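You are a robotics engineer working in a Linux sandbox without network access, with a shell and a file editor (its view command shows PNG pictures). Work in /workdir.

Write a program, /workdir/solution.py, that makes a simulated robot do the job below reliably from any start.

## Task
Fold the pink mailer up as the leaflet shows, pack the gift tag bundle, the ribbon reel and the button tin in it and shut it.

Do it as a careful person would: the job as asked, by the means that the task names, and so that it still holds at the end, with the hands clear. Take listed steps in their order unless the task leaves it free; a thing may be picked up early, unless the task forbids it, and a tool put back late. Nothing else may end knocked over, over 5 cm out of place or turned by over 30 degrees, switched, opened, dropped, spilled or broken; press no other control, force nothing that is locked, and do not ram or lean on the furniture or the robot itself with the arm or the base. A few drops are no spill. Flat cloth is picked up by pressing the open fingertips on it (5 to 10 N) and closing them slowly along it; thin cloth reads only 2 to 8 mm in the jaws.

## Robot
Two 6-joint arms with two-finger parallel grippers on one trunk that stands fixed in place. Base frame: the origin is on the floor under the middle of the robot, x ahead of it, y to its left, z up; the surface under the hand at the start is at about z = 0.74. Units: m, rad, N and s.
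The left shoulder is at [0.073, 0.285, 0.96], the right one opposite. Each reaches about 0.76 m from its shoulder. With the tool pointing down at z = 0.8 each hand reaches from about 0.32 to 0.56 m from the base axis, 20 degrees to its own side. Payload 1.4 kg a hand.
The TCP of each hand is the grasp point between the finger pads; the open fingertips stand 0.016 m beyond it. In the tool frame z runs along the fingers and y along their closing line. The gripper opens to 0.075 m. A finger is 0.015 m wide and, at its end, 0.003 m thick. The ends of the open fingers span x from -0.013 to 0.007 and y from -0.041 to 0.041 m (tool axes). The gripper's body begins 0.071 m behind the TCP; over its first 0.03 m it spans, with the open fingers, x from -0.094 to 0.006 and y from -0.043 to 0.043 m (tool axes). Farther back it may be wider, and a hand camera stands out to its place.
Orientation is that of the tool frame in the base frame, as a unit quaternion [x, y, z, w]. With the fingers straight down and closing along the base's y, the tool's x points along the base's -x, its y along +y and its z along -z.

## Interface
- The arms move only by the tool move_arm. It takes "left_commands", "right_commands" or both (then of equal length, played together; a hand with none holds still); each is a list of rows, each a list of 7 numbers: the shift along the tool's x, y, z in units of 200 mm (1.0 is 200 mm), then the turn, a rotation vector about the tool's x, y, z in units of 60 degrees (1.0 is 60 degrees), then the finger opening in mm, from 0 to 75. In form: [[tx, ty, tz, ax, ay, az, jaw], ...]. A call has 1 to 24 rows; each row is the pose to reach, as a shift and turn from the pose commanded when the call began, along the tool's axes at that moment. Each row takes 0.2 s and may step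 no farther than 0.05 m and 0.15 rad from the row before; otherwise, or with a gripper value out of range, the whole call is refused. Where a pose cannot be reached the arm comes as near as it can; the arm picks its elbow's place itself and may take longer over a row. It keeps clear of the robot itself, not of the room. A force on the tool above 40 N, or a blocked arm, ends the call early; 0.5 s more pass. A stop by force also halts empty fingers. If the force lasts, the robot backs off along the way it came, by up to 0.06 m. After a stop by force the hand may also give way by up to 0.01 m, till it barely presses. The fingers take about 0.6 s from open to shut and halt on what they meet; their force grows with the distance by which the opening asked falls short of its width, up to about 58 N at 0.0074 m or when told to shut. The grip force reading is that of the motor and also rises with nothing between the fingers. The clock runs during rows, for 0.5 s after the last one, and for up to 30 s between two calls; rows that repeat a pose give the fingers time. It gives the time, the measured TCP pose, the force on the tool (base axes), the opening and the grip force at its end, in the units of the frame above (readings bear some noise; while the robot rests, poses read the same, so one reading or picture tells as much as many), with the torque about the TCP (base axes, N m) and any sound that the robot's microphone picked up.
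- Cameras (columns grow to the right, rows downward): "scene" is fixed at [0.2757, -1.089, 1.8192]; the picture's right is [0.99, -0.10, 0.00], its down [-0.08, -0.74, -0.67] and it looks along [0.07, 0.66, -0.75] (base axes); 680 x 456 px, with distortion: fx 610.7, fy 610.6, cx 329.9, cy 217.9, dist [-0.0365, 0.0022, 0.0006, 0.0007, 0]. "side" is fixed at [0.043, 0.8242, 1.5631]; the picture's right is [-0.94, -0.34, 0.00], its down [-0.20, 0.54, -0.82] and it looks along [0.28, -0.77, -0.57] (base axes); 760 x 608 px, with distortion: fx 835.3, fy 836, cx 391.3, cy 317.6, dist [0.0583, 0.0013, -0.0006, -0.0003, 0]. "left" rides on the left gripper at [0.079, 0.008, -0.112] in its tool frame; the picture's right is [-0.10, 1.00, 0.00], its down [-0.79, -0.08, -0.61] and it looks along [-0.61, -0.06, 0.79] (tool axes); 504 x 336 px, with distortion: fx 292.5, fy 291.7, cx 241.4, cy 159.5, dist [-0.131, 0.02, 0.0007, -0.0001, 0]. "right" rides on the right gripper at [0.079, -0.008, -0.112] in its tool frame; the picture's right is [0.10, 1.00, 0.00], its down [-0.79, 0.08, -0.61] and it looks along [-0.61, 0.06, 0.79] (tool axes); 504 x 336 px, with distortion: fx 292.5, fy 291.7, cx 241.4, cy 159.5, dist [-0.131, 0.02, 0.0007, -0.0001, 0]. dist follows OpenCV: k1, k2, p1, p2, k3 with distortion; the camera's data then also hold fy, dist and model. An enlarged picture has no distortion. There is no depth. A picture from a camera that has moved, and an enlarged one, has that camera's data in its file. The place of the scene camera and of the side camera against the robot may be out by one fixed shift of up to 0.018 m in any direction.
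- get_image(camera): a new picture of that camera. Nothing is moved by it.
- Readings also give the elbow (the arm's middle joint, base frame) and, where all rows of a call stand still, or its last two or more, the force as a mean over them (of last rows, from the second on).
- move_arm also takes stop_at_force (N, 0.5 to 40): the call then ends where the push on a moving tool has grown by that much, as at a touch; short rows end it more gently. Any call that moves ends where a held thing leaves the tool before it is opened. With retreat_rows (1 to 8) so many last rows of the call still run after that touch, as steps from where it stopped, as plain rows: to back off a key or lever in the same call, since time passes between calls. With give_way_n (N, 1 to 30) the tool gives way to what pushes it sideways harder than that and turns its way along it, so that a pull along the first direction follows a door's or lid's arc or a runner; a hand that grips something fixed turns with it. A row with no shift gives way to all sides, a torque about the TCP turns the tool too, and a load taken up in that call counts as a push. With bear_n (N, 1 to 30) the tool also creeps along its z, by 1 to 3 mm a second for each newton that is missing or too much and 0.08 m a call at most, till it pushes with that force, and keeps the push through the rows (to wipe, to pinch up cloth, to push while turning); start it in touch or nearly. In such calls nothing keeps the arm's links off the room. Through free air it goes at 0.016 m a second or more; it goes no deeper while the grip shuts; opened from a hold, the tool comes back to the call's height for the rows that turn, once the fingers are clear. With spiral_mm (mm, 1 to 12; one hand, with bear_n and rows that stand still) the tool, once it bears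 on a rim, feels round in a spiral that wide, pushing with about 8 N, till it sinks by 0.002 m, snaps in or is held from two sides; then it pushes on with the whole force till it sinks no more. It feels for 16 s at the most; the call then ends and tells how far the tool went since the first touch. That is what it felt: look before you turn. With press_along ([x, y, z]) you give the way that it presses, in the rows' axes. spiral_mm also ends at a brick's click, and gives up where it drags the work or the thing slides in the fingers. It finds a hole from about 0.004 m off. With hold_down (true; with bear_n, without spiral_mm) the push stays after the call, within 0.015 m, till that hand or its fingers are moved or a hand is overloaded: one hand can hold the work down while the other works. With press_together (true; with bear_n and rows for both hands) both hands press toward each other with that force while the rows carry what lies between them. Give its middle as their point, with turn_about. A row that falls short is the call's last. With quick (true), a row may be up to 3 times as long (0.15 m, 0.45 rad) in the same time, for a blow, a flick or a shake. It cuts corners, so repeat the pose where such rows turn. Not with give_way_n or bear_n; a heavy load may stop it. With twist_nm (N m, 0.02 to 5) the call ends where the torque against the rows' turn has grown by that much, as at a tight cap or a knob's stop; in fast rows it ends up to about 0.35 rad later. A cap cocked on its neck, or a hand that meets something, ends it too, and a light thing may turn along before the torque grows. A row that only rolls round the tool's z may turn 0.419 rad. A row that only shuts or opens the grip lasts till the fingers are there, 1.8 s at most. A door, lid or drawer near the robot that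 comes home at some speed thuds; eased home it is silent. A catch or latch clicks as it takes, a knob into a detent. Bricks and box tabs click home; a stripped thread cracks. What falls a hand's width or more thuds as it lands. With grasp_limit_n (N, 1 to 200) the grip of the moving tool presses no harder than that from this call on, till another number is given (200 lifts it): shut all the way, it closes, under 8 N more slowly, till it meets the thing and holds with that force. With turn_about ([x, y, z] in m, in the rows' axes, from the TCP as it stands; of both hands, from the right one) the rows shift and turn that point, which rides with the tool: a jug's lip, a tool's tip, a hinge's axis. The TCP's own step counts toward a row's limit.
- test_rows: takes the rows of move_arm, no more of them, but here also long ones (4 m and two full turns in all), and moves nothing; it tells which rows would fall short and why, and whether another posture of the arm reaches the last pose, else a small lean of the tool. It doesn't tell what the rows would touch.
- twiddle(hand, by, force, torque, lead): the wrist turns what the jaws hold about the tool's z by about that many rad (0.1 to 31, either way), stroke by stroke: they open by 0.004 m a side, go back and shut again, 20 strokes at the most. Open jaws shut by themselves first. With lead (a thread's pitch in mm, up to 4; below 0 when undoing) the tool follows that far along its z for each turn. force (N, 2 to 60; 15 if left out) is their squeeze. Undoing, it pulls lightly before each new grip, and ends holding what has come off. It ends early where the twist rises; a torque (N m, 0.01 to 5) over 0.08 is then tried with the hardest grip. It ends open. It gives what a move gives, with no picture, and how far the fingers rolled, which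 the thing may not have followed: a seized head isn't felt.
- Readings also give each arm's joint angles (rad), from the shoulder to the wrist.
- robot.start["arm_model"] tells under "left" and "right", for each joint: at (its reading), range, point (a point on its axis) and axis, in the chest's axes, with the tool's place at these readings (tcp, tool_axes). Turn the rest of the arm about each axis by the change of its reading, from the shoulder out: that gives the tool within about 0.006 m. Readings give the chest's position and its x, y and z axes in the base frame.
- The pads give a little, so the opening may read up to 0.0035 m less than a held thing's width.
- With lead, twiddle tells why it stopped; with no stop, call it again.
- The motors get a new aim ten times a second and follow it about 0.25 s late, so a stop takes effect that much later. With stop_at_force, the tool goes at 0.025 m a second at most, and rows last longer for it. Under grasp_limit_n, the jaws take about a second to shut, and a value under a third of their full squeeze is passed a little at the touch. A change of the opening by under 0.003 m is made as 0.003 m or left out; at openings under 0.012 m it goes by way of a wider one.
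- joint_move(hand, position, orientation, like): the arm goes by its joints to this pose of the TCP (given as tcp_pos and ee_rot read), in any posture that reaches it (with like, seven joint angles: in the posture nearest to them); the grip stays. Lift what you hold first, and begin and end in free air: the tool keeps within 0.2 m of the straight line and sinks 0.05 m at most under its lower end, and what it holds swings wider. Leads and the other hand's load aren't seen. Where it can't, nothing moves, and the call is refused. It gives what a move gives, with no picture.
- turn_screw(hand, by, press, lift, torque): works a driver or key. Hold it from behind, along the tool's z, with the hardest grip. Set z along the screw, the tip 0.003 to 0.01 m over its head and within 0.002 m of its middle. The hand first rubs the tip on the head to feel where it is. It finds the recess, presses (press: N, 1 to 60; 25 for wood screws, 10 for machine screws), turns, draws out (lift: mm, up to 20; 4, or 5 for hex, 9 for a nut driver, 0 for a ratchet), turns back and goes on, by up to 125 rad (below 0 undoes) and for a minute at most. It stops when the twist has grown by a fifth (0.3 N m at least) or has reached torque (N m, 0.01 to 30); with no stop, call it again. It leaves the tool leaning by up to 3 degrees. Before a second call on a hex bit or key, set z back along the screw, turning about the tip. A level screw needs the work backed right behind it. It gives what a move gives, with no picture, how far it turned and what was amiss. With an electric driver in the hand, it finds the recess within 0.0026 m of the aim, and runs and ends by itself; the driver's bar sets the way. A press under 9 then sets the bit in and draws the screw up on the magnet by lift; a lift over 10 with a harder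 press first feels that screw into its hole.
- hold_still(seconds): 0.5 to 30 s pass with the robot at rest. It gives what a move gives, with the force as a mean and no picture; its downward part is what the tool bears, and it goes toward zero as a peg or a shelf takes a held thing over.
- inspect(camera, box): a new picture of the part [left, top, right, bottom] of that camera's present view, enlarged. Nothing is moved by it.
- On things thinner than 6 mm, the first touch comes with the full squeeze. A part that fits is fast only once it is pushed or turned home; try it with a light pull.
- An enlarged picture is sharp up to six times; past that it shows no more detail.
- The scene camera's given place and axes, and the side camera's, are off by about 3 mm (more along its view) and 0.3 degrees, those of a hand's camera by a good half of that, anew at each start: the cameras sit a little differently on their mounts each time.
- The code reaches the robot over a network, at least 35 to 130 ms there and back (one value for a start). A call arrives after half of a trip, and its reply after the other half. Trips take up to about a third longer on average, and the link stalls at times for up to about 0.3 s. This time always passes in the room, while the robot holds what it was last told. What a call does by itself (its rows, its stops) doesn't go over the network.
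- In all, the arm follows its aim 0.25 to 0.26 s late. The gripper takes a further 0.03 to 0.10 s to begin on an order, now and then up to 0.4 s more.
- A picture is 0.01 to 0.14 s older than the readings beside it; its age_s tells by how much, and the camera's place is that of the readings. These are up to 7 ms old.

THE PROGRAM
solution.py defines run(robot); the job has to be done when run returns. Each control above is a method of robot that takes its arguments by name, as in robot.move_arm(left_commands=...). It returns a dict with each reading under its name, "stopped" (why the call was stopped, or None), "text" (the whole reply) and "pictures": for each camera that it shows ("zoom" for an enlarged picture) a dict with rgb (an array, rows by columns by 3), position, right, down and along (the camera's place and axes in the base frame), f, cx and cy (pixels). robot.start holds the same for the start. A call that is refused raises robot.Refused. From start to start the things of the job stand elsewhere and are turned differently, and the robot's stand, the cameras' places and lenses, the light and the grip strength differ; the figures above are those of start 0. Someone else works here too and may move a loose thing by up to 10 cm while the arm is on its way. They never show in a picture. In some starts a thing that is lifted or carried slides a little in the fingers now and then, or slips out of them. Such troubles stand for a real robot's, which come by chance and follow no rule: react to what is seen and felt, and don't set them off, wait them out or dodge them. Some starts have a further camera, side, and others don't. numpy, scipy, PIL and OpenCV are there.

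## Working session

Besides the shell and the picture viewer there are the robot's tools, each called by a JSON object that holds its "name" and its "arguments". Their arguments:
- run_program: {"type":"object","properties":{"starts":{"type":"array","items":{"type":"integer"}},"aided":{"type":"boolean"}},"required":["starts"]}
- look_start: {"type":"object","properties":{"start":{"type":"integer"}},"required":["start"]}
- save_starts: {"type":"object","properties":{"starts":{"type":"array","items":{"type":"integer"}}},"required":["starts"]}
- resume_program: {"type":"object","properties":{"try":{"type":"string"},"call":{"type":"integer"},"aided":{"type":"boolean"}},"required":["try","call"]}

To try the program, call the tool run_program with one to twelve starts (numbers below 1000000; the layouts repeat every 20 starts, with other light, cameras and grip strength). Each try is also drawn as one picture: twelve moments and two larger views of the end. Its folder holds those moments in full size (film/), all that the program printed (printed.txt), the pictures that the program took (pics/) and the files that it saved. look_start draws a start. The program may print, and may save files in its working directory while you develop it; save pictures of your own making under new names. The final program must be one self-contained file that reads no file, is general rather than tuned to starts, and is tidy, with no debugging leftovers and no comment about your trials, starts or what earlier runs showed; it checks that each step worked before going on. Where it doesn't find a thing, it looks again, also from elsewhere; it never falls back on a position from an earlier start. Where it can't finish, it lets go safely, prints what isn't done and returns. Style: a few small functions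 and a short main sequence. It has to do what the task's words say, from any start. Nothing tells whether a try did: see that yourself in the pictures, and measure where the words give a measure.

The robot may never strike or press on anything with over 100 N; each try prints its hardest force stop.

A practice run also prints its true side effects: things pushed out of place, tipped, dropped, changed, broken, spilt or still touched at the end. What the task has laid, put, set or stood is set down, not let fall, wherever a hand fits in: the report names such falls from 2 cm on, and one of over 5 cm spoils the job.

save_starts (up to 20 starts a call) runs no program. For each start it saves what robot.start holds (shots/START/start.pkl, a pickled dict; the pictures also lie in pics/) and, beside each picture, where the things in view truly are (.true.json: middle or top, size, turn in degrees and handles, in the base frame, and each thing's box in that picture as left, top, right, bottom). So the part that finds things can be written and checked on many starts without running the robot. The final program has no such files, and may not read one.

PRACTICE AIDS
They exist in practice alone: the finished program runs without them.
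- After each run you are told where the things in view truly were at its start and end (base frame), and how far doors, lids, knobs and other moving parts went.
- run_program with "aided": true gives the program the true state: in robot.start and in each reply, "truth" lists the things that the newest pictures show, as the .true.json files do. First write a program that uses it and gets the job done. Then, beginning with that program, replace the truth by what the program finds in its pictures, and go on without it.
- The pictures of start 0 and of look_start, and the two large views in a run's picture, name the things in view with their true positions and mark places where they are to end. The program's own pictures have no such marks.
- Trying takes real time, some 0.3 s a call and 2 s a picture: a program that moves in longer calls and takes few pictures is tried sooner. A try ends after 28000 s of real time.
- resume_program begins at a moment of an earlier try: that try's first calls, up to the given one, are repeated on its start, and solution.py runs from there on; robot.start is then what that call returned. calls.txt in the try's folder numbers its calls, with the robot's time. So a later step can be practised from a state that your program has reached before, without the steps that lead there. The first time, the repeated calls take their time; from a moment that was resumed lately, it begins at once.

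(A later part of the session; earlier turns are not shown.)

```bash
cd /workdir; ls dev; wc -l dev/*.py solution.py
```

```text
a1.py
a2.py
a3.py
a4.py
a5.py
a6.py
a7.py
a8.py
a9.py
b1.py
b2.py
b3.py
b4.py
b5.py
box.py
cal.py
core.py
dbg.py
e1.py
e10.py
e2.py
e3.py
e4.py
e5.py
e6.py
e7.py
e8.py
e9.py
f1.py
f2.py
f3.py
f4.py
f5.py
f6.py
f7.py
g1.py
g2.py
g3.py
g4.py
geo.py
job.py
last.py
lib0.py
mk.sh
mont.py
off.py
plot.py
vis.py
vis0.py
    36 dev/a1.py
    29 dev/a2.py
    16 dev/a3.py
    27 dev/a4.py
    10 dev/a5.py
    11 dev/a6.py
    16 dev/a7.py
    13 dev/a8.py
    20 dev/a9.py
     9 dev/b1.py
     6 dev/b2.py
    14 dev/b3.py
    12 dev/b4.py
     6 dev/b5.py
    29 dev/box.py
   111 dev/cal.py
   290 dev/core.py
   105 dev/dbg.py
    21 dev/e1.py
    10 dev/e10.py
    20 dev/e2.py
    20 dev/e3.py
    19 dev/e4.py
    12 dev/e5.py
    22 dev/e6.py
    25 dev/e7.py
    27 dev/e8.py
    13 dev/e9.py
    22 dev/f1.py
    18 dev/f2.py
    22 dev/f3.py
    22 dev/f4.py
    24 dev/f5.py
    27 dev/f6.py
    14 dev/f7.py
    16 dev/g1.py
    40 dev/g2.py
    28 dev/g3.py
    17 dev/g4.py
    54 dev/geo.py
   142 dev/job.py
     8 dev/last.py
    79 dev/lib0.py
    14 dev/mont.py
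     4 dev/off.py
    14 dev/plot.py
   194 dev/vis.py
    48 dev/vis0.py
   888 solution.py
  2644 total
```

```bash
cd /workdir; cat dev/core.py dev/box.py
```

```text
import numpy as np
import cv2
import pickle, time
from scipy.optimize import least_squares

np.set_printoptions(suppress=True, linewidth=170, precision=2)
X, Y, Z = np.eye(3)
SIDES = ('left', 'right')


def unit(v):
    v = np.asarray(v, float)
    return v / np.linalg.norm(v)


def expm(v):
    return cv2.Rodrigues(np.asarray(v, float))[0]


def logm(R):
    return cv2.Rodrigues(np.ascontiguousarray(R[:3, :3]))[0].ravel()


def rot(axis, deg):
    return expm(unit(axis) * np.radians(deg))


def pose(p=(0, 0, 0), R=np.eye(3)):
    T = np.eye(4)
    T[:3, :3], T[:3, 3] = R, p
    return T


def inv(T):
    return pose(-T[:3, :3].T @ T[:3, 3], T[:3, :3].T)


def app(T, p):
    return np.asarray(p, float) @ T[:3, :3].T + T[:3, 3]


def about(point, R):
    return pose(point - R @ point, R)


def nudge(x, centre=np.zeros(3)):
    return pose(x[:3]) @ about(centre, expm(x[3:6]))


def blend(A, B, s):
    return pose(A[:3, 3] + s * (B[:3, 3] - A[:3, 3]), A[:3, :3] @ expm(s * logm(inv(A) @ B)))


def gap(A, B):
    return np.linalg.norm(B[:3, 3] - A[:3, 3]), np.linalg.norm(logm(inv(A) @ B))


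def spread(poses, step, turn):
    """Places along a list of poses, counted in poses, that lie at most a step and a turn apart."""
    counts = [max(1, int(np.ceil(max(np.divide(gap(A, B), (step, turn))) - 1e-6))) for A, B in zip(poses, poses[1:])]
    return np.concatenate([i + np.arange(1, n + 1) / n for i, n in enumerate(counts)])


def between(poses, s):
    i = min(int(s), len(poses) - 2)
    return blend(poses[i], poses[i + 1], s - i)


def divide(A, targets, step, turn):
    return [between([A] + targets, s) for s in spread([A] + targets, step, turn)]


def quat_matrix(q):
    q = unit(q)
    return expm(unit(q[:3]) * 2 * np.arccos(np.clip(q[3], -1, 1)))


class Failed(Exception):
    pass


JOINTS = [0, 1, 3, 4, 5, 6]
STIFF = np.array([80., 80, 80, 10, 10, 10])
FLEX = np.array([0, 0.04, 0.06, 0.12, 0.12, 0])
BORNE = np.triu(np.ones((4, 4)))[[0, 0, 1, 2, 3, 3]] * [14.4, 9.6, 4.6, 9.3]
TIP = pose([0, 0, 0.016])
MARGIN = np.array([0.08, 0.08, 0.08, 0.15, 0.1, 0.1])


class Arm:
    load = np.zeros(6)

    def __init__(self, start, side):
        m = start['arm_model'][side]
        chest = np.array(start['chest position'])
        self.side, self.sign = side, 1 if side == 'left' else -1
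        self.zero = np.array(m['at'])[JOINTS]
        self.range = np.array(m['range'])[JOINTS]
        self.points = np.array(m['point'])[JOINTS] + chest
        self.axes = np.array([unit(m['axis'][j]) for j in JOINTS])
        self.home = pose(np.array(m['tcp']) + chest, expm(logm(np.array(m['tool_axes']).T)))
        self.offset, self.seat = np.zeros(6), np.zeros(3)
        self.mount = np.eye(4)
        self.trim = np.zeros((2, 6))
        self.jaw = 1000 * start[side + '_finger_gap']
        self.update(start)
        self.cmd, self.qc = self.read.copy(), self.q.copy()
        self.goal = self.tip()

    def update(self, reply):
        s = self.side
        self.read = pose(reply[s + '_tcp_pos'], quat_matrix(reply[s + '_ee_rot']))
        self.q = np.array(reply[s + '_joint angles'])[JOINTS]
        self.q = (self.q + self.ik(self.read, self.q, limits=False)[0]) / 2
        self.force = np.array(reply[s + '_contact_force'])
        self.width = 1000 * reply[s + '_finger_gap']

    def chain(self, q):
        T, P, A = np.eye(4), [], []
        for p, a, d in zip(self.points, self.axes, q - self.zero):
            P.append(app(T, p))
            A.append(T[:3, :3] @ a)
            T = T @ about(p, expm(a * d))
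        return T @ self.home, np.array(P), np.array(A)

    def fk(self, q):
        return self.chain(q)[0]

    def ik(self, T, q, limits=True, tool=np.eye(4), offset=0):
        """Joint angles for a pose; at a joint's end the place is kept and the turn gives."""
        w = np.array([1, 1, 1, .03, .03, .03])
        lo, hi = self.range[:, 0] + MARGIN, self.range[:, 1] - MARGIN
        for _ in range(50):
            C, P, A = self.chain(q + offset)
            C = C @ tool
            e = np.r_[T[:3, 3] - C[:3, 3], logm(T[:3, :3] @ C[:3, :3].T)] * w
            J = np.vstack([np.cross(A, C[:3, 3] - P).T, A.T]) * w[:, None]
            d = np.linalg.solve(J.T @ J + 5e-6 * np.eye(6), J.T @ e)
            if limits:
                J[:, ((q <= lo) & (d < 0)) | ((q >= hi) & (d > 0))] = 0
                d = np.linalg.solve(J.T @ J + 5e-6 * np.eye(6), J.T @ e)
            if np.abs(d).max() < 2e-4:
                break
            q = q + d * min(1, 0.3 / np.abs(d).max())
            if limits:
                q = np.clip(q, lo, hi)
        return q, (np.linalg.norm(e[:3]), np.linalg.norm(e[3:]) / w[3])

    def weight(self, q):
        """The moment of the arm's own weight on each joint."""
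        T, P, A = self.chain(q)
        places = np.array([(P[1] + P[2]) / 2, (P[2] + P[3]) / 2, (P[3] + P[4]) / 2, app(T, [-.044, 0, -.11])])
        d = places - P[:, None]
        return ((A[:, 1:2] * d[..., 0] - A[:, :1] * d[..., 1]) * BORNE).sum(1)

    def bend(self, q):
        return self.offset + FLEX * self.weight(q) / STIFF

    def true(self, q):
        return pose(self.seat) @ self.fk(q + self.bend(q))

    def tip(self, q=None):
        return self.true(self.q if q is None else q) @ TIP

    def solve(self, T, q=None):
        q = self.q if q is None else q
        for _ in range(2):
            q, error = self.ik(pose(-self.seat) @ T, q, tool=TIP, offset=self.bend(q))
        return q, error

    def lag(self, q):
        """How far each joint trails its command, going down and going up; friction grows with the weight borne."""
        width = np.array([0.38, 0.43, 0.4, 1.45, 1.2, 1.05]) + 0.125 * np.abs(self.weight(q)) * [0, 1, 1, 0, 0, 0]
        return np.radians(np.array([-width, width]) + [0, -0.12, -0.14, 0, 0, 0]) + self.trim

    def plan(self, path, push):
        """Joint commands that carry the fingertip along path despite the joints' friction."""
        out, q, at = [], self.q, self.q.copy()
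        for T, F in zip(path, push):
            q, e = self.solve(T, q)
            if e[0] > 0.004 or e[1] > 0.6:
                raise Failed('%s hand cannot reach %s' % (self.side, T[:3, 3]) + ' %s %s' % (np.degrees(q), e))
            s = np.clip((q - at) / np.radians(0.35), -1, 1)
            _, P, A = self.chain(q)
            load = (np.cross(A, T[:3, 3] - self.seat - P) @ F[:3] + A @ F[3:]) / STIFF * 1.12
            lag = self.lag(q)
            at = np.where(np.abs(s) == 1, q, at)
            out.append(q + lag.mean(0) + s * (lag[1] - lag[0]) / 2 + load)
        self.want, self.way, self.load = q, s, F
        return out


class Rig:
    def __init__(self, robot):
        self.robot = robot
        self.arms = [Arm(robot.start, s) for s in SIDES]
        self.reply = robot.start

    def play(self, commands, jaws=None, **options):
        """Sends joint commands {arm: [q, ...]} of equal length as rows."""
        arms = list(commands)
        n = len(commands[arms[0]])
        rows, last = [], {a: a.cmd for a in arms}
        for i in range(n):
            T = {a: a.fk(commands[a][i]) for a in arms}
            k = max(int(max(np.divide(gap(last[a], T[a]), (0.049, 0.147)))) + 1 for a in arms)
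            rows += [{a: (blend(last[a], T[a], (j + 1) / k), jaws[a][i] if jaws and a in jaws else a.jaw) for a in arms} for j in range(k)]
            last = T
        for i in range(0, len(rows), 24):
            part = rows[i:i + 24]
            call = {a.side + '_commands': [[*map(float, (inv(a.cmd) @ r[a][0])[:3, 3] / 0.2), *map(float, logm(inv(a.cmd) @ r[a][0]) / np.radians(60)),
                                            float(np.clip(r[a][1], 0, 75))] for r in part] for a in arms}
            self.reply = self.robot.move_arm(**call, **options)
            for a in self.arms:
                a.update(self.reply)
            for a in arms:
                a.cmd, a.jaw = part[-1][a]
                a.qc = commands[a][-1]
            short = [(k, v) for k, v in self.reply.items() if 'out of reach' in k]
            if self.reply['stopped'] or short:
                print('STOP', self.reply['stopped'], short)
                for a in arms:
                    if self.reply['stopped'] or any(k.startswith(a.side) for k, v in short):
                        a.cmd, a.qc, a.goal = a.read.copy(), a.q.copy(), a.tip()
                if short or 'stop_at_force' not in options:
                    raise Failed('a move was cut short')
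                return False
        return True

    def move(self, paths, step=0.035, turn=0.12, jaw={}, push={}, free=False, wait=0, **options):
        """Carries each arm's fingertip through its poses; jaw is an opening or one per pose, push a force on the work."""
        paths = {a: [a.goal] + (p if isinstance(p, list) else [p]) for a, p in paths.items()}
        places = {a: spread(p, step, turn) for a, p in paths.items()}
        n = max(map(len, places.values()))
        before, commands, jaws = {a: a.q for a in paths}, {}, {}
        for a, p in paths.items():
            s = np.interp(np.linspace(0, 1, n + 1)[1:], np.linspace(0, 1, len(places[a]) + 1), np.r_[0, places[a]])
            dense = [between(p, x) for x in s]
            loads = [a.load] + (push[a] if isinstance(push.get(a), list) else [push.get(a, np.zeros(6))] * (len(p) - 1))
            loads = np.array([np.r_[F, np.zeros(6 - len(F))] for F in loads])
            commands[a] = a.plan(dense, np.array([np.interp(s, range(len(p)), F) for F in loads.T]).T)
            j = jaw.get(a, a.jaw)
            jaws[a] = list(np.interp(s, range(len(p)), [a.jaw, *j])) if np.ndim(j) else [j] * n
            commands[a] += commands[a][-1:] * wait
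            jaws[a] += jaws[a][-1:] * wait
        for a, p in paths.items():
            a.goal = p[-1]
        dense = paths
        ok = self.play(commands, jaws, **options)
        if ok and free:
            for a in dense:
                for j in np.flatnonzero((np.abs(a.way) == 1) & ((a.q - before[a]) * a.way > np.radians(0.3))):
                    k = int(a.way[j] > 0)
                    a.trim[k, j] += 0.15 * np.clip(a.qc[j] - a.q[j] - a.lag(a.q)[k, j], -0.01, 0.01)
        return ok

    def settle(self, arms, tol=0.0015, tries=3):
        for _ in range(tries):
            off = [a for a in arms if gap(a.tip(), a.goal)[0] > tol]
            if not off:
                return
            commands = {}
            for a in off:
                T, P, A = a.chain(a.q + a.offset)
                p = a.tip()[:3, 3]
                J = np.cross(A, p - a.seat - P).T
                held, lag = a.qc - a.q, a.lag(a.q)
                e = a.solve(a.goal)[0] - a.q
                w = np.where(np.abs(e) > np.radians(0.2), 1, 0.05) * np.array([1, .6, .6, 1.5, 2, 0])
                e = w * np.linalg.solve(J @ (J * w).T + 1e-5 * np.eye(3), a.goal[:3, 3] - p).dot(J)
                s = np.sign(e) * (np.abs(e) > np.radians(0.08))
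                lead = np.where(s > 0, np.maximum(lag[1], held), np.minimum(lag[0], held))
                aim = np.where(s != 0, a.q + 0.75 * e + lead, a.q + 0.7 * held)
                commands[a] = [aim - 0.25 * s * np.abs(lead - held), aim]
            self.play(commands)


def project(cam, P):
    V = (np.asarray(P, float) - cam['position']) @ np.array([cam['right'], cam['down'], cam['along']]).T
    x, y = V[..., 0] / V[..., 2], V[..., 1] / V[..., 2]
    if 'dist' in cam:
        k1, k2, p1, p2, k3 = cam['dist']
        r = x * x + y * y
        g = 1 + k1 * r + k2 * r * r + k3 * r ** 3
        x, y = x * g + 2 * p1 * x * y + p2 * (r + 2 * x * x), y * g + p1 * (r + 2 * y * y) + 2 * p2 * x * y
    return np.stack([cam['f'] * x + cam['cx'], cam.get('fy', cam['f']) * y + cam['cy']], -1)


DOWN = np.diag([-1., 1, -1])
small = nudge
def mirrored(half):
    return half + [(u, -v) for u, v in half[::-1]]


CARD = 0.003
PANELS = {
    'base': (None, (0, 0), (1, 0), mirrored([(-51.3, 93.2), (51.3, 93.2)])),
    'front': ('base', (-51.3, 0), (-1, 0), mirrored([(-94.2, 0), (-95.6, 5.3), (-99.4, 9.1), (-104.7, 10.5), (-104.7, 91), (-51.3, 91)])[:-1]),
    'back': ('base', (51.3, 0), (1, 0), mirrored([(51.3, 91), (104.7, 91)])),
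    'lid': ('back', (104.7, 0), (1, 0), mirrored([(104.7, 83), (205, 83)])),
    'flap': ('lid', (204, 0), (1, 0), mirrored([(204, 78), (230, 78), (241, 75), (249, 67), (252, 56)]))}
for tag, s in (('L', 1), ('R', -1)):
    ear = [(102.2, 90), (100.5, 112.7), (86, 138), (57.3, 138), (54.3, 134.3), (54.3, 90)]
    for name, parent, hinge, outline in (
            ('front ear', 'front', 90, [(-u, v) for u, v in ear]),
            ('back ear', 'back', 90, ear),
            ('outer', 'base', 93.2, [(-53.2, 93.2), (-53.2, 146.3), (53.2, 146.3), (53.2, 93.2)]),
            ('top', 'outer' + tag, 146.3, [(-49, 146.3), (-49, 153.3), (49, 153.3), (49, 146.3)]),
            ('inner', 'top' + tag, 153.3, [(-49, 153.3), (-46, 204.7), (46, 204.7), (49, 153.3)]),
            ('wing', 'lid', 82, [(108.7, 82), (111, 94.3), (119, 105), (133.8, 116.5), (150, 125.8), (183.5, 125.8), (198, 82)])):
        PANELS[name + tag] = (parent, (0, s * hinge), (0, s), [(u, s * v) for u, v in outline])


def frames(angles):
    """Where each panel's flat coordinates lie in the base panel's frame, for these hinge angles (degrees)."""
    F = {'base': np.eye(4)}
    for name, (parent, hinge, out, _) in list(PANELS.items())[1:]:
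        F[name] = F[parent] @ about(np.r_[hinge, 1.5] / 1000, rot(np.cross([*out, 0], Z), angles.get(name, 0)))
    return F
```

```bash
cd /workdir; cat dev/job.py dev/dbg.py dev/g4.py
```

```text
def turned(arm, yaw=0, ahead=0, inward=0):
    """Fingers down, the wide side turned by yaw from ahead to the other arm, then pointing ahead and to the other arm."""
    return rot(-Y, ahead) @ rot(X, -arm.sign * inward) @ rot(Z, -arm.sign * yaw) @ DOWN


def cs(deg):
    return np.cos(np.radians(deg)), np.sin(np.radians(deg))


def polar(r, deg):
    return r * np.array(cs(deg))


class Job:
    """The mailer's place and folds, and the moves on it. Places are in mm in the mailer's frame, v toward the arm's own side."""

    def at(self, arm, p, yaw=0, ahead=0, inward=0, finger=0):
        """The tool pose that has the fingertips' middle, or a point so many mm along the jaws from it, at p."""
        mirror = np.array([1, arm.sign, 1]) / 1000
        return self.B @ pose(mirror * p, turned(arm, yaw, ahead, inward)) @ pose(-mirror * Y * finger)

    def park(self, arm):
        return easy(arm, np.array([0.34, self.B[1, 3] / 2 + 0.28 * arm.sign, 0.88]), -30 * arm.sign, 10)

    def wrench(self, T, force, p):
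        """The load at the fingertips of the pose T when the tool pushes with force (mailer's axes) through the point p."""
        F = self.B[:3, :3] @ force
        return np.r_[F, np.cross(app(self.B, np.divide(p, 1000)) - T[:3, 3], F)]

    def flip(self, arm, p, yaw, way, side, width, tilt):
        """Starts a fold on the flat blank: one fingertip presses at p, the other takes the panel's edge and swings it up."""
        def place(z, t, w):
            return self.at(arm, (*p, z), yaw, *np.multiply(way, t), finger=side * w / 2)

        def press(T):
            return self.wrench(T, -17 * Z, (p[0], p[1] * arm.sign, 0))
        rig, wide = self.rig, width + 6
        rig.move({arm: [place(60, -4, wide), place(25, -4, wide)]}, jaw={arm: wide}, free=True)
        self.look([arm])
        rig.move({arm: place(12, -4, wide)})
        rig.settle([arm])
        rig.move({arm: place(2, -4, wide)}, step=0.006)
        rig.move({arm: arm.goal}, push={arm: press(arm.goal)})
        rig.play({arm: [arm.qc] * 2}, {arm: [0, 0]}, grasp_limit_n=9)
        w0 = arm.width
        path = [place(2, t, width - 4) for t in (-2, *range(0, tilt, 3), tilt)]
        rig.move({arm: path}, push={arm: [press(T) for T in path]}, wait=2, grasp_limit_n=13)
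        held = arm.width
        print('   flip w %.1f -> %.1f' % (w0, held), rig.reply[arm.side + '_gripper_force'])
        rig.play({arm: [arm.qc]}, {arm: [held + 8]})
        rig.move({arm: [arm.goal, arm.goal @ pose([0, 0, -0.03]), place(70, tilt / 2, width)]}, step=0.02, grasp_limit_n=200)

    def hold(self, arm, p, lean, force=15):
        """Pins the mailer to the table with the shut fingertips."""
        def place(z):
            return self.at(arm, (*p, z), *lean)
        self.rig.move({arm: [place(100), place(35)]}, jaw={arm: 0}, free=True)
        self.rig.move({arm: place(5)}, step=0.006)
        self.rig.move({arm: place(5)}, push={arm: -force * Z})
        where(self.rig, self.B, arm, 'hold')

    def let_go(self, arm):
        self.rig.move({arm: [pose([0, 0, z]) @ arm.goal for z in (0, 0.015, 0.09)]}, step=0.02)

    def push_front(self, arm, v, folds, forces):
        """Pushes the front wall with the shut fingertips through folds, pairs of the front and the back crease's angles."""
        def place(u, z):
            return self.at(arm, (u, v, z), 90, 10, 30)

        def behind(front, back):
            edge = np.array([51.3, 1.5]) + polar(102.6, 180 - back) + polar(53.4, 180 - back - front) + polar(4.5, 270 - back - front)
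            return place(*(edge - polar(12, 180 - max(back + front, 73))))
        rig = self.rig
        rig.move({arm: [place(-114, 70), place(-114, 25)]}, jaw={arm: 0}, free=True)
        self.look([arm])
        rig.move({arm: place(-112, 6)}, step=0.008)
        arc = [behind(*fold) for fold in folds]
        rig.move({arm: arc}, push={arm: [self.B[:3, 0] * f for f in forces]}, step=0.01)
        where(rig, self.B, arm, 'pushed')
        rig.settle([arm], 0.004, 2)
        where(rig, self.B, arm, 'pushed')
        snap(self.eyes, self.B, 'pushed', 'scene')
        back = [pose(self.B[:3, 0] * -0.01) @ T for T in arc[:len(arc) // 3:-1]]
        rig.move({arm: back + [pose(app(self.B, [-0.02, 0, 0.05]) - self.B[:3, 3]) @ back[-1]]}, step=0.02)

    def grip(self, arm, panel, angles, p, heading, face, B=None):
        """The tool pose with the fingers along a panel's two faces, their tips at its flat place p and pointing by heading."""
        z = np.r_[cs(heading), 0] * [1, arm.sign, 1]
        y = -face * arm.sign * Z
        return (self.B if B is None else B) @ frames(angles)[panel] @ pose(np.array([p[0], p[1] * arm.sign, 1.5]) / 1000, np.c_[np.cross(y, z), y, z])

    def pinch(self, arm, T, around, out, width):
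        """Brings the open fingers from the side out to the pose around, and shuts them on the way to T."""
        rig = self.rig
        rig.move({arm: [pose(out * 0.08) @ around, pose(out * 0.045) @ around]}, jaw={arm: width}, free=True)
        rig.move({arm: around}, step=0.012)
        where(rig, self.B, arm, 'around')
        rig.move({arm: T}, jaw={arm: 0}, step=0.003, wait=3, grasp_limit_n=45)
        where(rig, self.B, arm, 'shut')

    def bend(self, arm, pose_at, start, top, brace):
        """Turns a pinched wall from its rest at start to top and back to its new rest; the base bears on the table at brace."""
        def load(a):
            moment = 0.0075 * max(0, min(a - start, 0.32 * a + 10))
            return self.wrench(pose_at(a), -moment / 0.103 * Z, brace) + self.wrench(pose_at(a), -1.5 * Z, np.multiply(brace, [-1, 1, 1]))
        up = np.linspace(self.now, top, 12)[1:]
        self.rig.move({arm: [pose_at(a) for a in up]}, push={arm: [load(a) for a in up]}, wait=10)
        where(self.rig, self.B, arm, 'bent');print('      turn err',np.degrees(self.B[:3,:3].T@logm(arm.tip()[:3,:3]@arm.goal[:3,:3].T)).round(1),self.rig.reply[arm.side+'_wrist_torque'])
        snap(self.eyes, self.B, 'bent', 'scene')
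        start = 0.68 * (top - 14.5)
        down = np.linspace(top, start, 6)[1:]
        self.rig.move({arm: [pose_at(a) for a in down]}, push={arm: [load(a) for a in down]})
        return start

    def fold_front(self, arm, first, then):
        def pose_at(a, B=None):
            return self.grip(arm, 'front', {'front': a}, (-80, 40), -38, -1, B)
        rig, rest = self.rig, self.angles['front']
        self.now = max(rest, 75)
        T, mid = pose_at(self.now), pose_at((self.now + 3 * rest) / 4)
        self.pinch(arm, T, pose(mid[:3, 3], T[:3, :3]), unit(Z - 0.4 * self.B[:3, 0]), 22 + (self.now - rest) / 2)
        rig.move({arm: [pose_at(self.now, B) for B in divide(self.B, [first], 0.02, 0.1)]})
        self.B = first
        rest = self.bend(arm, pose_at, rest, 148, (51, 40 * arm.sign, 0))
        rig.move({arm: [pose_at(rest, B) for B in divide(self.B, [then], 0.02, 0.1)]})
        self.B = then
        rig.move({arm: arm.goal}, jaw={arm: 24}, wait=1)
        rig.move({arm: pose([0, 0, 0.07]) @ arm.goal}, step=0.02)

    def fold_back(self, arm):
        ear = 'back ear' + arm.side[0].upper()

        def pose_at(a):
            return self.grip(arm, ear, {'back': a, ear: np.interp(a, (35, 90, 150), (30, 5, -8))}, (80, 112), -126, 1)
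        rig, rest = self.rig, self.angles['back']
        self.now = rest
        T, mid = pose_at(rest), self.grip(arm, ear, {'back': rest, ear: 5}, (80, 112), -126, 1)
        self.pinch(arm, T, pose(mid[:3, 3], T[:3, :3]), unit(-mid[:3, 2] + 0.15 * Z), 30)
        snap(self.eyes, self.B, 'shut', 'scene')
        rest = self.bend(arm, pose_at, rest, 147, (-51, 90 * arm.sign, 0))
        rig.move({arm: arm.goal}, jaw={arm: 24}, wait=1)
        rig.move({arm: arm.goal @ pose([0, 0, -0.07])}, step=0.02)
from scipy.optimize import least_squares
def hand(p,yaw=0,lean=0,toward=0):
    """box-frame tip pose (mm). yaw: turn about the vertical; then the tool leans so it points 'toward' (deg azimuth) by lean."""
    d=rot(Z,toward)@X
    return pose(np.array(p,float)/1000,rot(np.cross(d,Z),lean)@rot(Z,yaw)@DOWN)
def truth_box(r):
    m=[t for t in r['truth'] if t['name']=='pink mailer']
    return pose([*m[0]['centre'][:2],0.74],rot(Z,m[0]['yaw']+90)) if m else None
def short(n): return ''.join(w[0].upper() if w in('left','right') else w[:2] for w in n.split()[2:] if w not in('wall',))
def angles(r): return {short(t['name']):t['now'] for t in r['truth'] if 'now' in t and 'mailer' in t['name']}
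T0=[]
def tell(r,label):
    s=''
    if 'truth' in r:
        m=[t for t in r['truth'] if t['name']=='pink mailer']
        if m: s='box %s tilt %s z %.0f '%(bp(truth_box(r)),m[0]['tilt'],m[0]['centre'][2]*1e3-740)
        s+=' '.join('%s=%.0f'%kv for kv in sorted(angles(r).items()) if abs(kv[1])>0.6)
    print('[%s]'%label,s)
def snap(eyes,B,label='',cam='side',box=((-.11,.2),(-.2,.2),(0,.12))):
    if cam in SIDES: c=eyes.hand(eyes.rig.arms[SIDES.index(cam)])
    else: c=eyes.zoom(cam,app(B,[[a,b,z] for a in box[0] for b in box[1] for z in box[2]]))
    tell(eyes.last,label);return c
def where(rig,B,a,label='',at=(0,0,0)):
    print('  ',label,a.side[0],'tip',(app(inv(B)@a.tip(),np.array(at)/1000)*1000).round(1),'err',(B[:3,:3].T@(a.tip()-a.goal)[:3,3]*1000).round(1),'F',(B[:3,:3].T@a.force).round(1),'w%.1f'%a.width)
import os,copy
class Count:
    def __init__(s,robot,n=0): s.r=robot;s.n=n;s.start=robot.start;s.Refused=robot.Refused
    def __getattr__(s,k):
        f=getattr(s.r,k)
        def g(**kw):
            s.n+=1;return f(**kw)
        return g
import io
class _P(pickle.Pickler):
    def persistent_id(s,o):
        if isinstance(o,Count): return 'robot'
        if isinstance(o,type) and o.__name__ in('Arm','Rig','Eyes','Job'): return o.__name__
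    def reducer_override(s,o):
        if type(o).__name__ in('Arm','Rig','Eyes','Job'): return object.__new__,(type(o),),o.__dict__
        return NotImplemented
def save(rig,name,**kw):
    with open('/workdir/ck/%s.pkl'%name,'wb') as f: _P(f).dump((rig,rig.robot.n,kw))
    print('CHECKPOINT',name,'call',rig.robot.n)
def load(robot,name):
    c=Count(robot)
    class U(pickle.Unpickler):
        def persistent_load(s,k): return c if k=='robot' else globals()[k]
    rig,c.n,kw=U(open('/workdir/ck/%s.pkl'%name,'rb')).load()
    return rig,kw

def tilt(yaw,lu,lv):
    """turned by yaw about the vertical, then pointing lv deg toward +v and lu deg toward +u"""
    return rot(-Y,lu)@rot(X,lv)@rot(Z,yaw)@DOWN
def put(p,R,at=(0,0,0)):
    return pose(np.array(p,float)/1000,R)@pose(-np.array(at,float)/1000)
def draw(cam,B,ang,scale=1):
    im=cv2.resize(cam['rgb'][...,::-1],None,fx=scale,fy=scale).copy();m=match_edges(cam,B,ang,0.002)
    if m:
        for u,d,f in zip((project(cam,m[1])+.5)*scale-.5,m[3],m[4]): cv2.circle(im,(int(u[0]*8),int(u[1]*8)),9,(0,255,0) if f and abs(d)<.0012 else (255,0,0),-1,cv2.LINE_AA,3)
    return im
def true_blank(s):
    import json,glob
    for f in glob.glob('/workdir/shots/%d/pics/*.true.json'%s):
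        d=json.load(open(f));B=truth_box({'truth':d if isinstance(d,list) else d.get('things',d)})
        if B is not None: return B
def bp(B): return '(%.1f %.1f %.1f)'%(B[0,3]*1e3,B[1,3]*1e3,np.degrees(logm(B)[2]))
def flipR(out,s,lean,tl):
    out=np.array([*out,0.]);y=s*out;z=-Z;R0=np.c_[np.cross(y,z),y,z]
    return rot(np.cross(out,Z),tl)@rot(out,lean)@R0
def force_at(F,at):
    return lambda T:np.r_[F,np.cross(T[:3,:3]@np.array(at,float)/1000,F)]
def locate(eyes,B,ang,loose,arms,slack=(.02,.1),reaches=(0.03,0.02,0.012,0.008,0.005,0.003,0.002),label=''):
    cams=[eyes.hand(a) for a in arms]
    B,ang,sh,info,share=fit_mailer(cams,B,ang,loose,slack,reaches)
    print('   fit',bp(B),{k:round(ang[k],1) for k in loose},np.sum([(0,1),*share.values()],0));tell(eyes.last,label)
    return B,ang
def resync(rig,robot,n):
    rig.robot.n=n
    for a in rig.arms:
        a.update(robot.start);a.cmd,a.qc,a.goal=a.read.copy(),a.q.copy(),a.tip();a.jaw=a.width
def tbox(eyes,B,Bt0):
    """the true box, in the gauge in which Bt0 is B"""
    T=truth_box(eyes.last);return pose((B-Bt0)[:3,3])@T if T is not None else B
KEY={'fr':'front','ba':'back','li':'lid','tufl':'flap'}
for t in'LR': KEY.update({t+'frea':'front ear'+t,t+'baea':'back ear'+t,t+'ou':'outer'+t,t+'to':'top'+t,t+'in':'inner'+t,t+'liwi':'wing'+t})
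def true_angles(r): return {KEY.get(k,k):v for k,v in angles(r).items()}
def tipfix(arm,shift,B): return (B[:3,:3].T@(shift@arm.tip()-arm.tip())[:3,3]*1000).round(1)
def aided_look(self,arms,*a,**k):
    cams=[];Bt=None
    for arm in arms:
        cams.append(self.eyes.hand(arm,(0.003,0.01)));r=self.eyes.last;self.angles.update(true_angles(r));Bt=truth_box(r) if truth_box(r) is not None else Bt
    prior=self.B
    B0=self.gauge@Bt
    B,_,sh,info,share=fit_mailer(cams,B0,self.angles,{},(.005,.02),(0.012,0.008,0.005,0.003,0.002))
    tell(r,'look');print('     fit-true',bp(inv(B0)@B),'moved',bp(inv(prior)@B),'tipfix',[tipfix(a,s,B).tolist() for a,s in zip(arms,sh)],np.sum([(0,1),*share.values()],0))
    self.B=B
    with open('look%03d.pkl'%self.rig.robot.n,'wb') as f: pickle.dump(dict(cams=[{k:v for k,v in c.items() if k!='red'} for c in cams],prior=prior,B=B,B0=B0,angles=dict(self.angles)),f)
def keep(job,name): save(job.rig,name,job=job)
def take(robot,name): return load(robot,name)[1]['job']
def variant():
    f='/workdir/ck/count';n=int(open(f).read());open(f,'w').write(str(n+1));return n
def job_from(robot,name):
    rig,kw=load(robot,name);job=Job();job.rig,job.eyes,job.B,job.angles=rig,kw['eyes'],kw['B'],{}
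    job.gauge=pose((kw['B']-kw['Bt'][-1])[:3,3]);return job
Job.look=aided_look
def run(robot):
    job=take(robot,'a1');rig=job.rig;L,R=rig.arms
    job.hold(L,(85,40),(90,0,30))
    b=np.linspace(0,62,10)
    job.push_front(R,25,[(36,x) for x in b],np.interp(b,(0,15,62),(1,2,3)))
    job.let_go(L)
    job.hold(L,(30,35),(60,10,35))
    a=np.linspace(36,88,8)
    job.push_front(R,25,[(x,0) for x in a],np.interp(a,(36,88),(3,5)))
    job.let_go(L)
    rig.move({L:job.park(L)},free=True)
    job.look([R])
    keep(job,'a2')
    job.fold_front(R,pose([.39,.01,TABLE],rot(Z,-22)),pose([.41,.03,TABLE],rot(Z,-6)))
    rig.move({R:job.at(R,(40,170,90),60,-10,40)},free=True)
    job.look([R]);snap(job.eyes,job.B,'rest','scene')
    keep(job,'a3')
```

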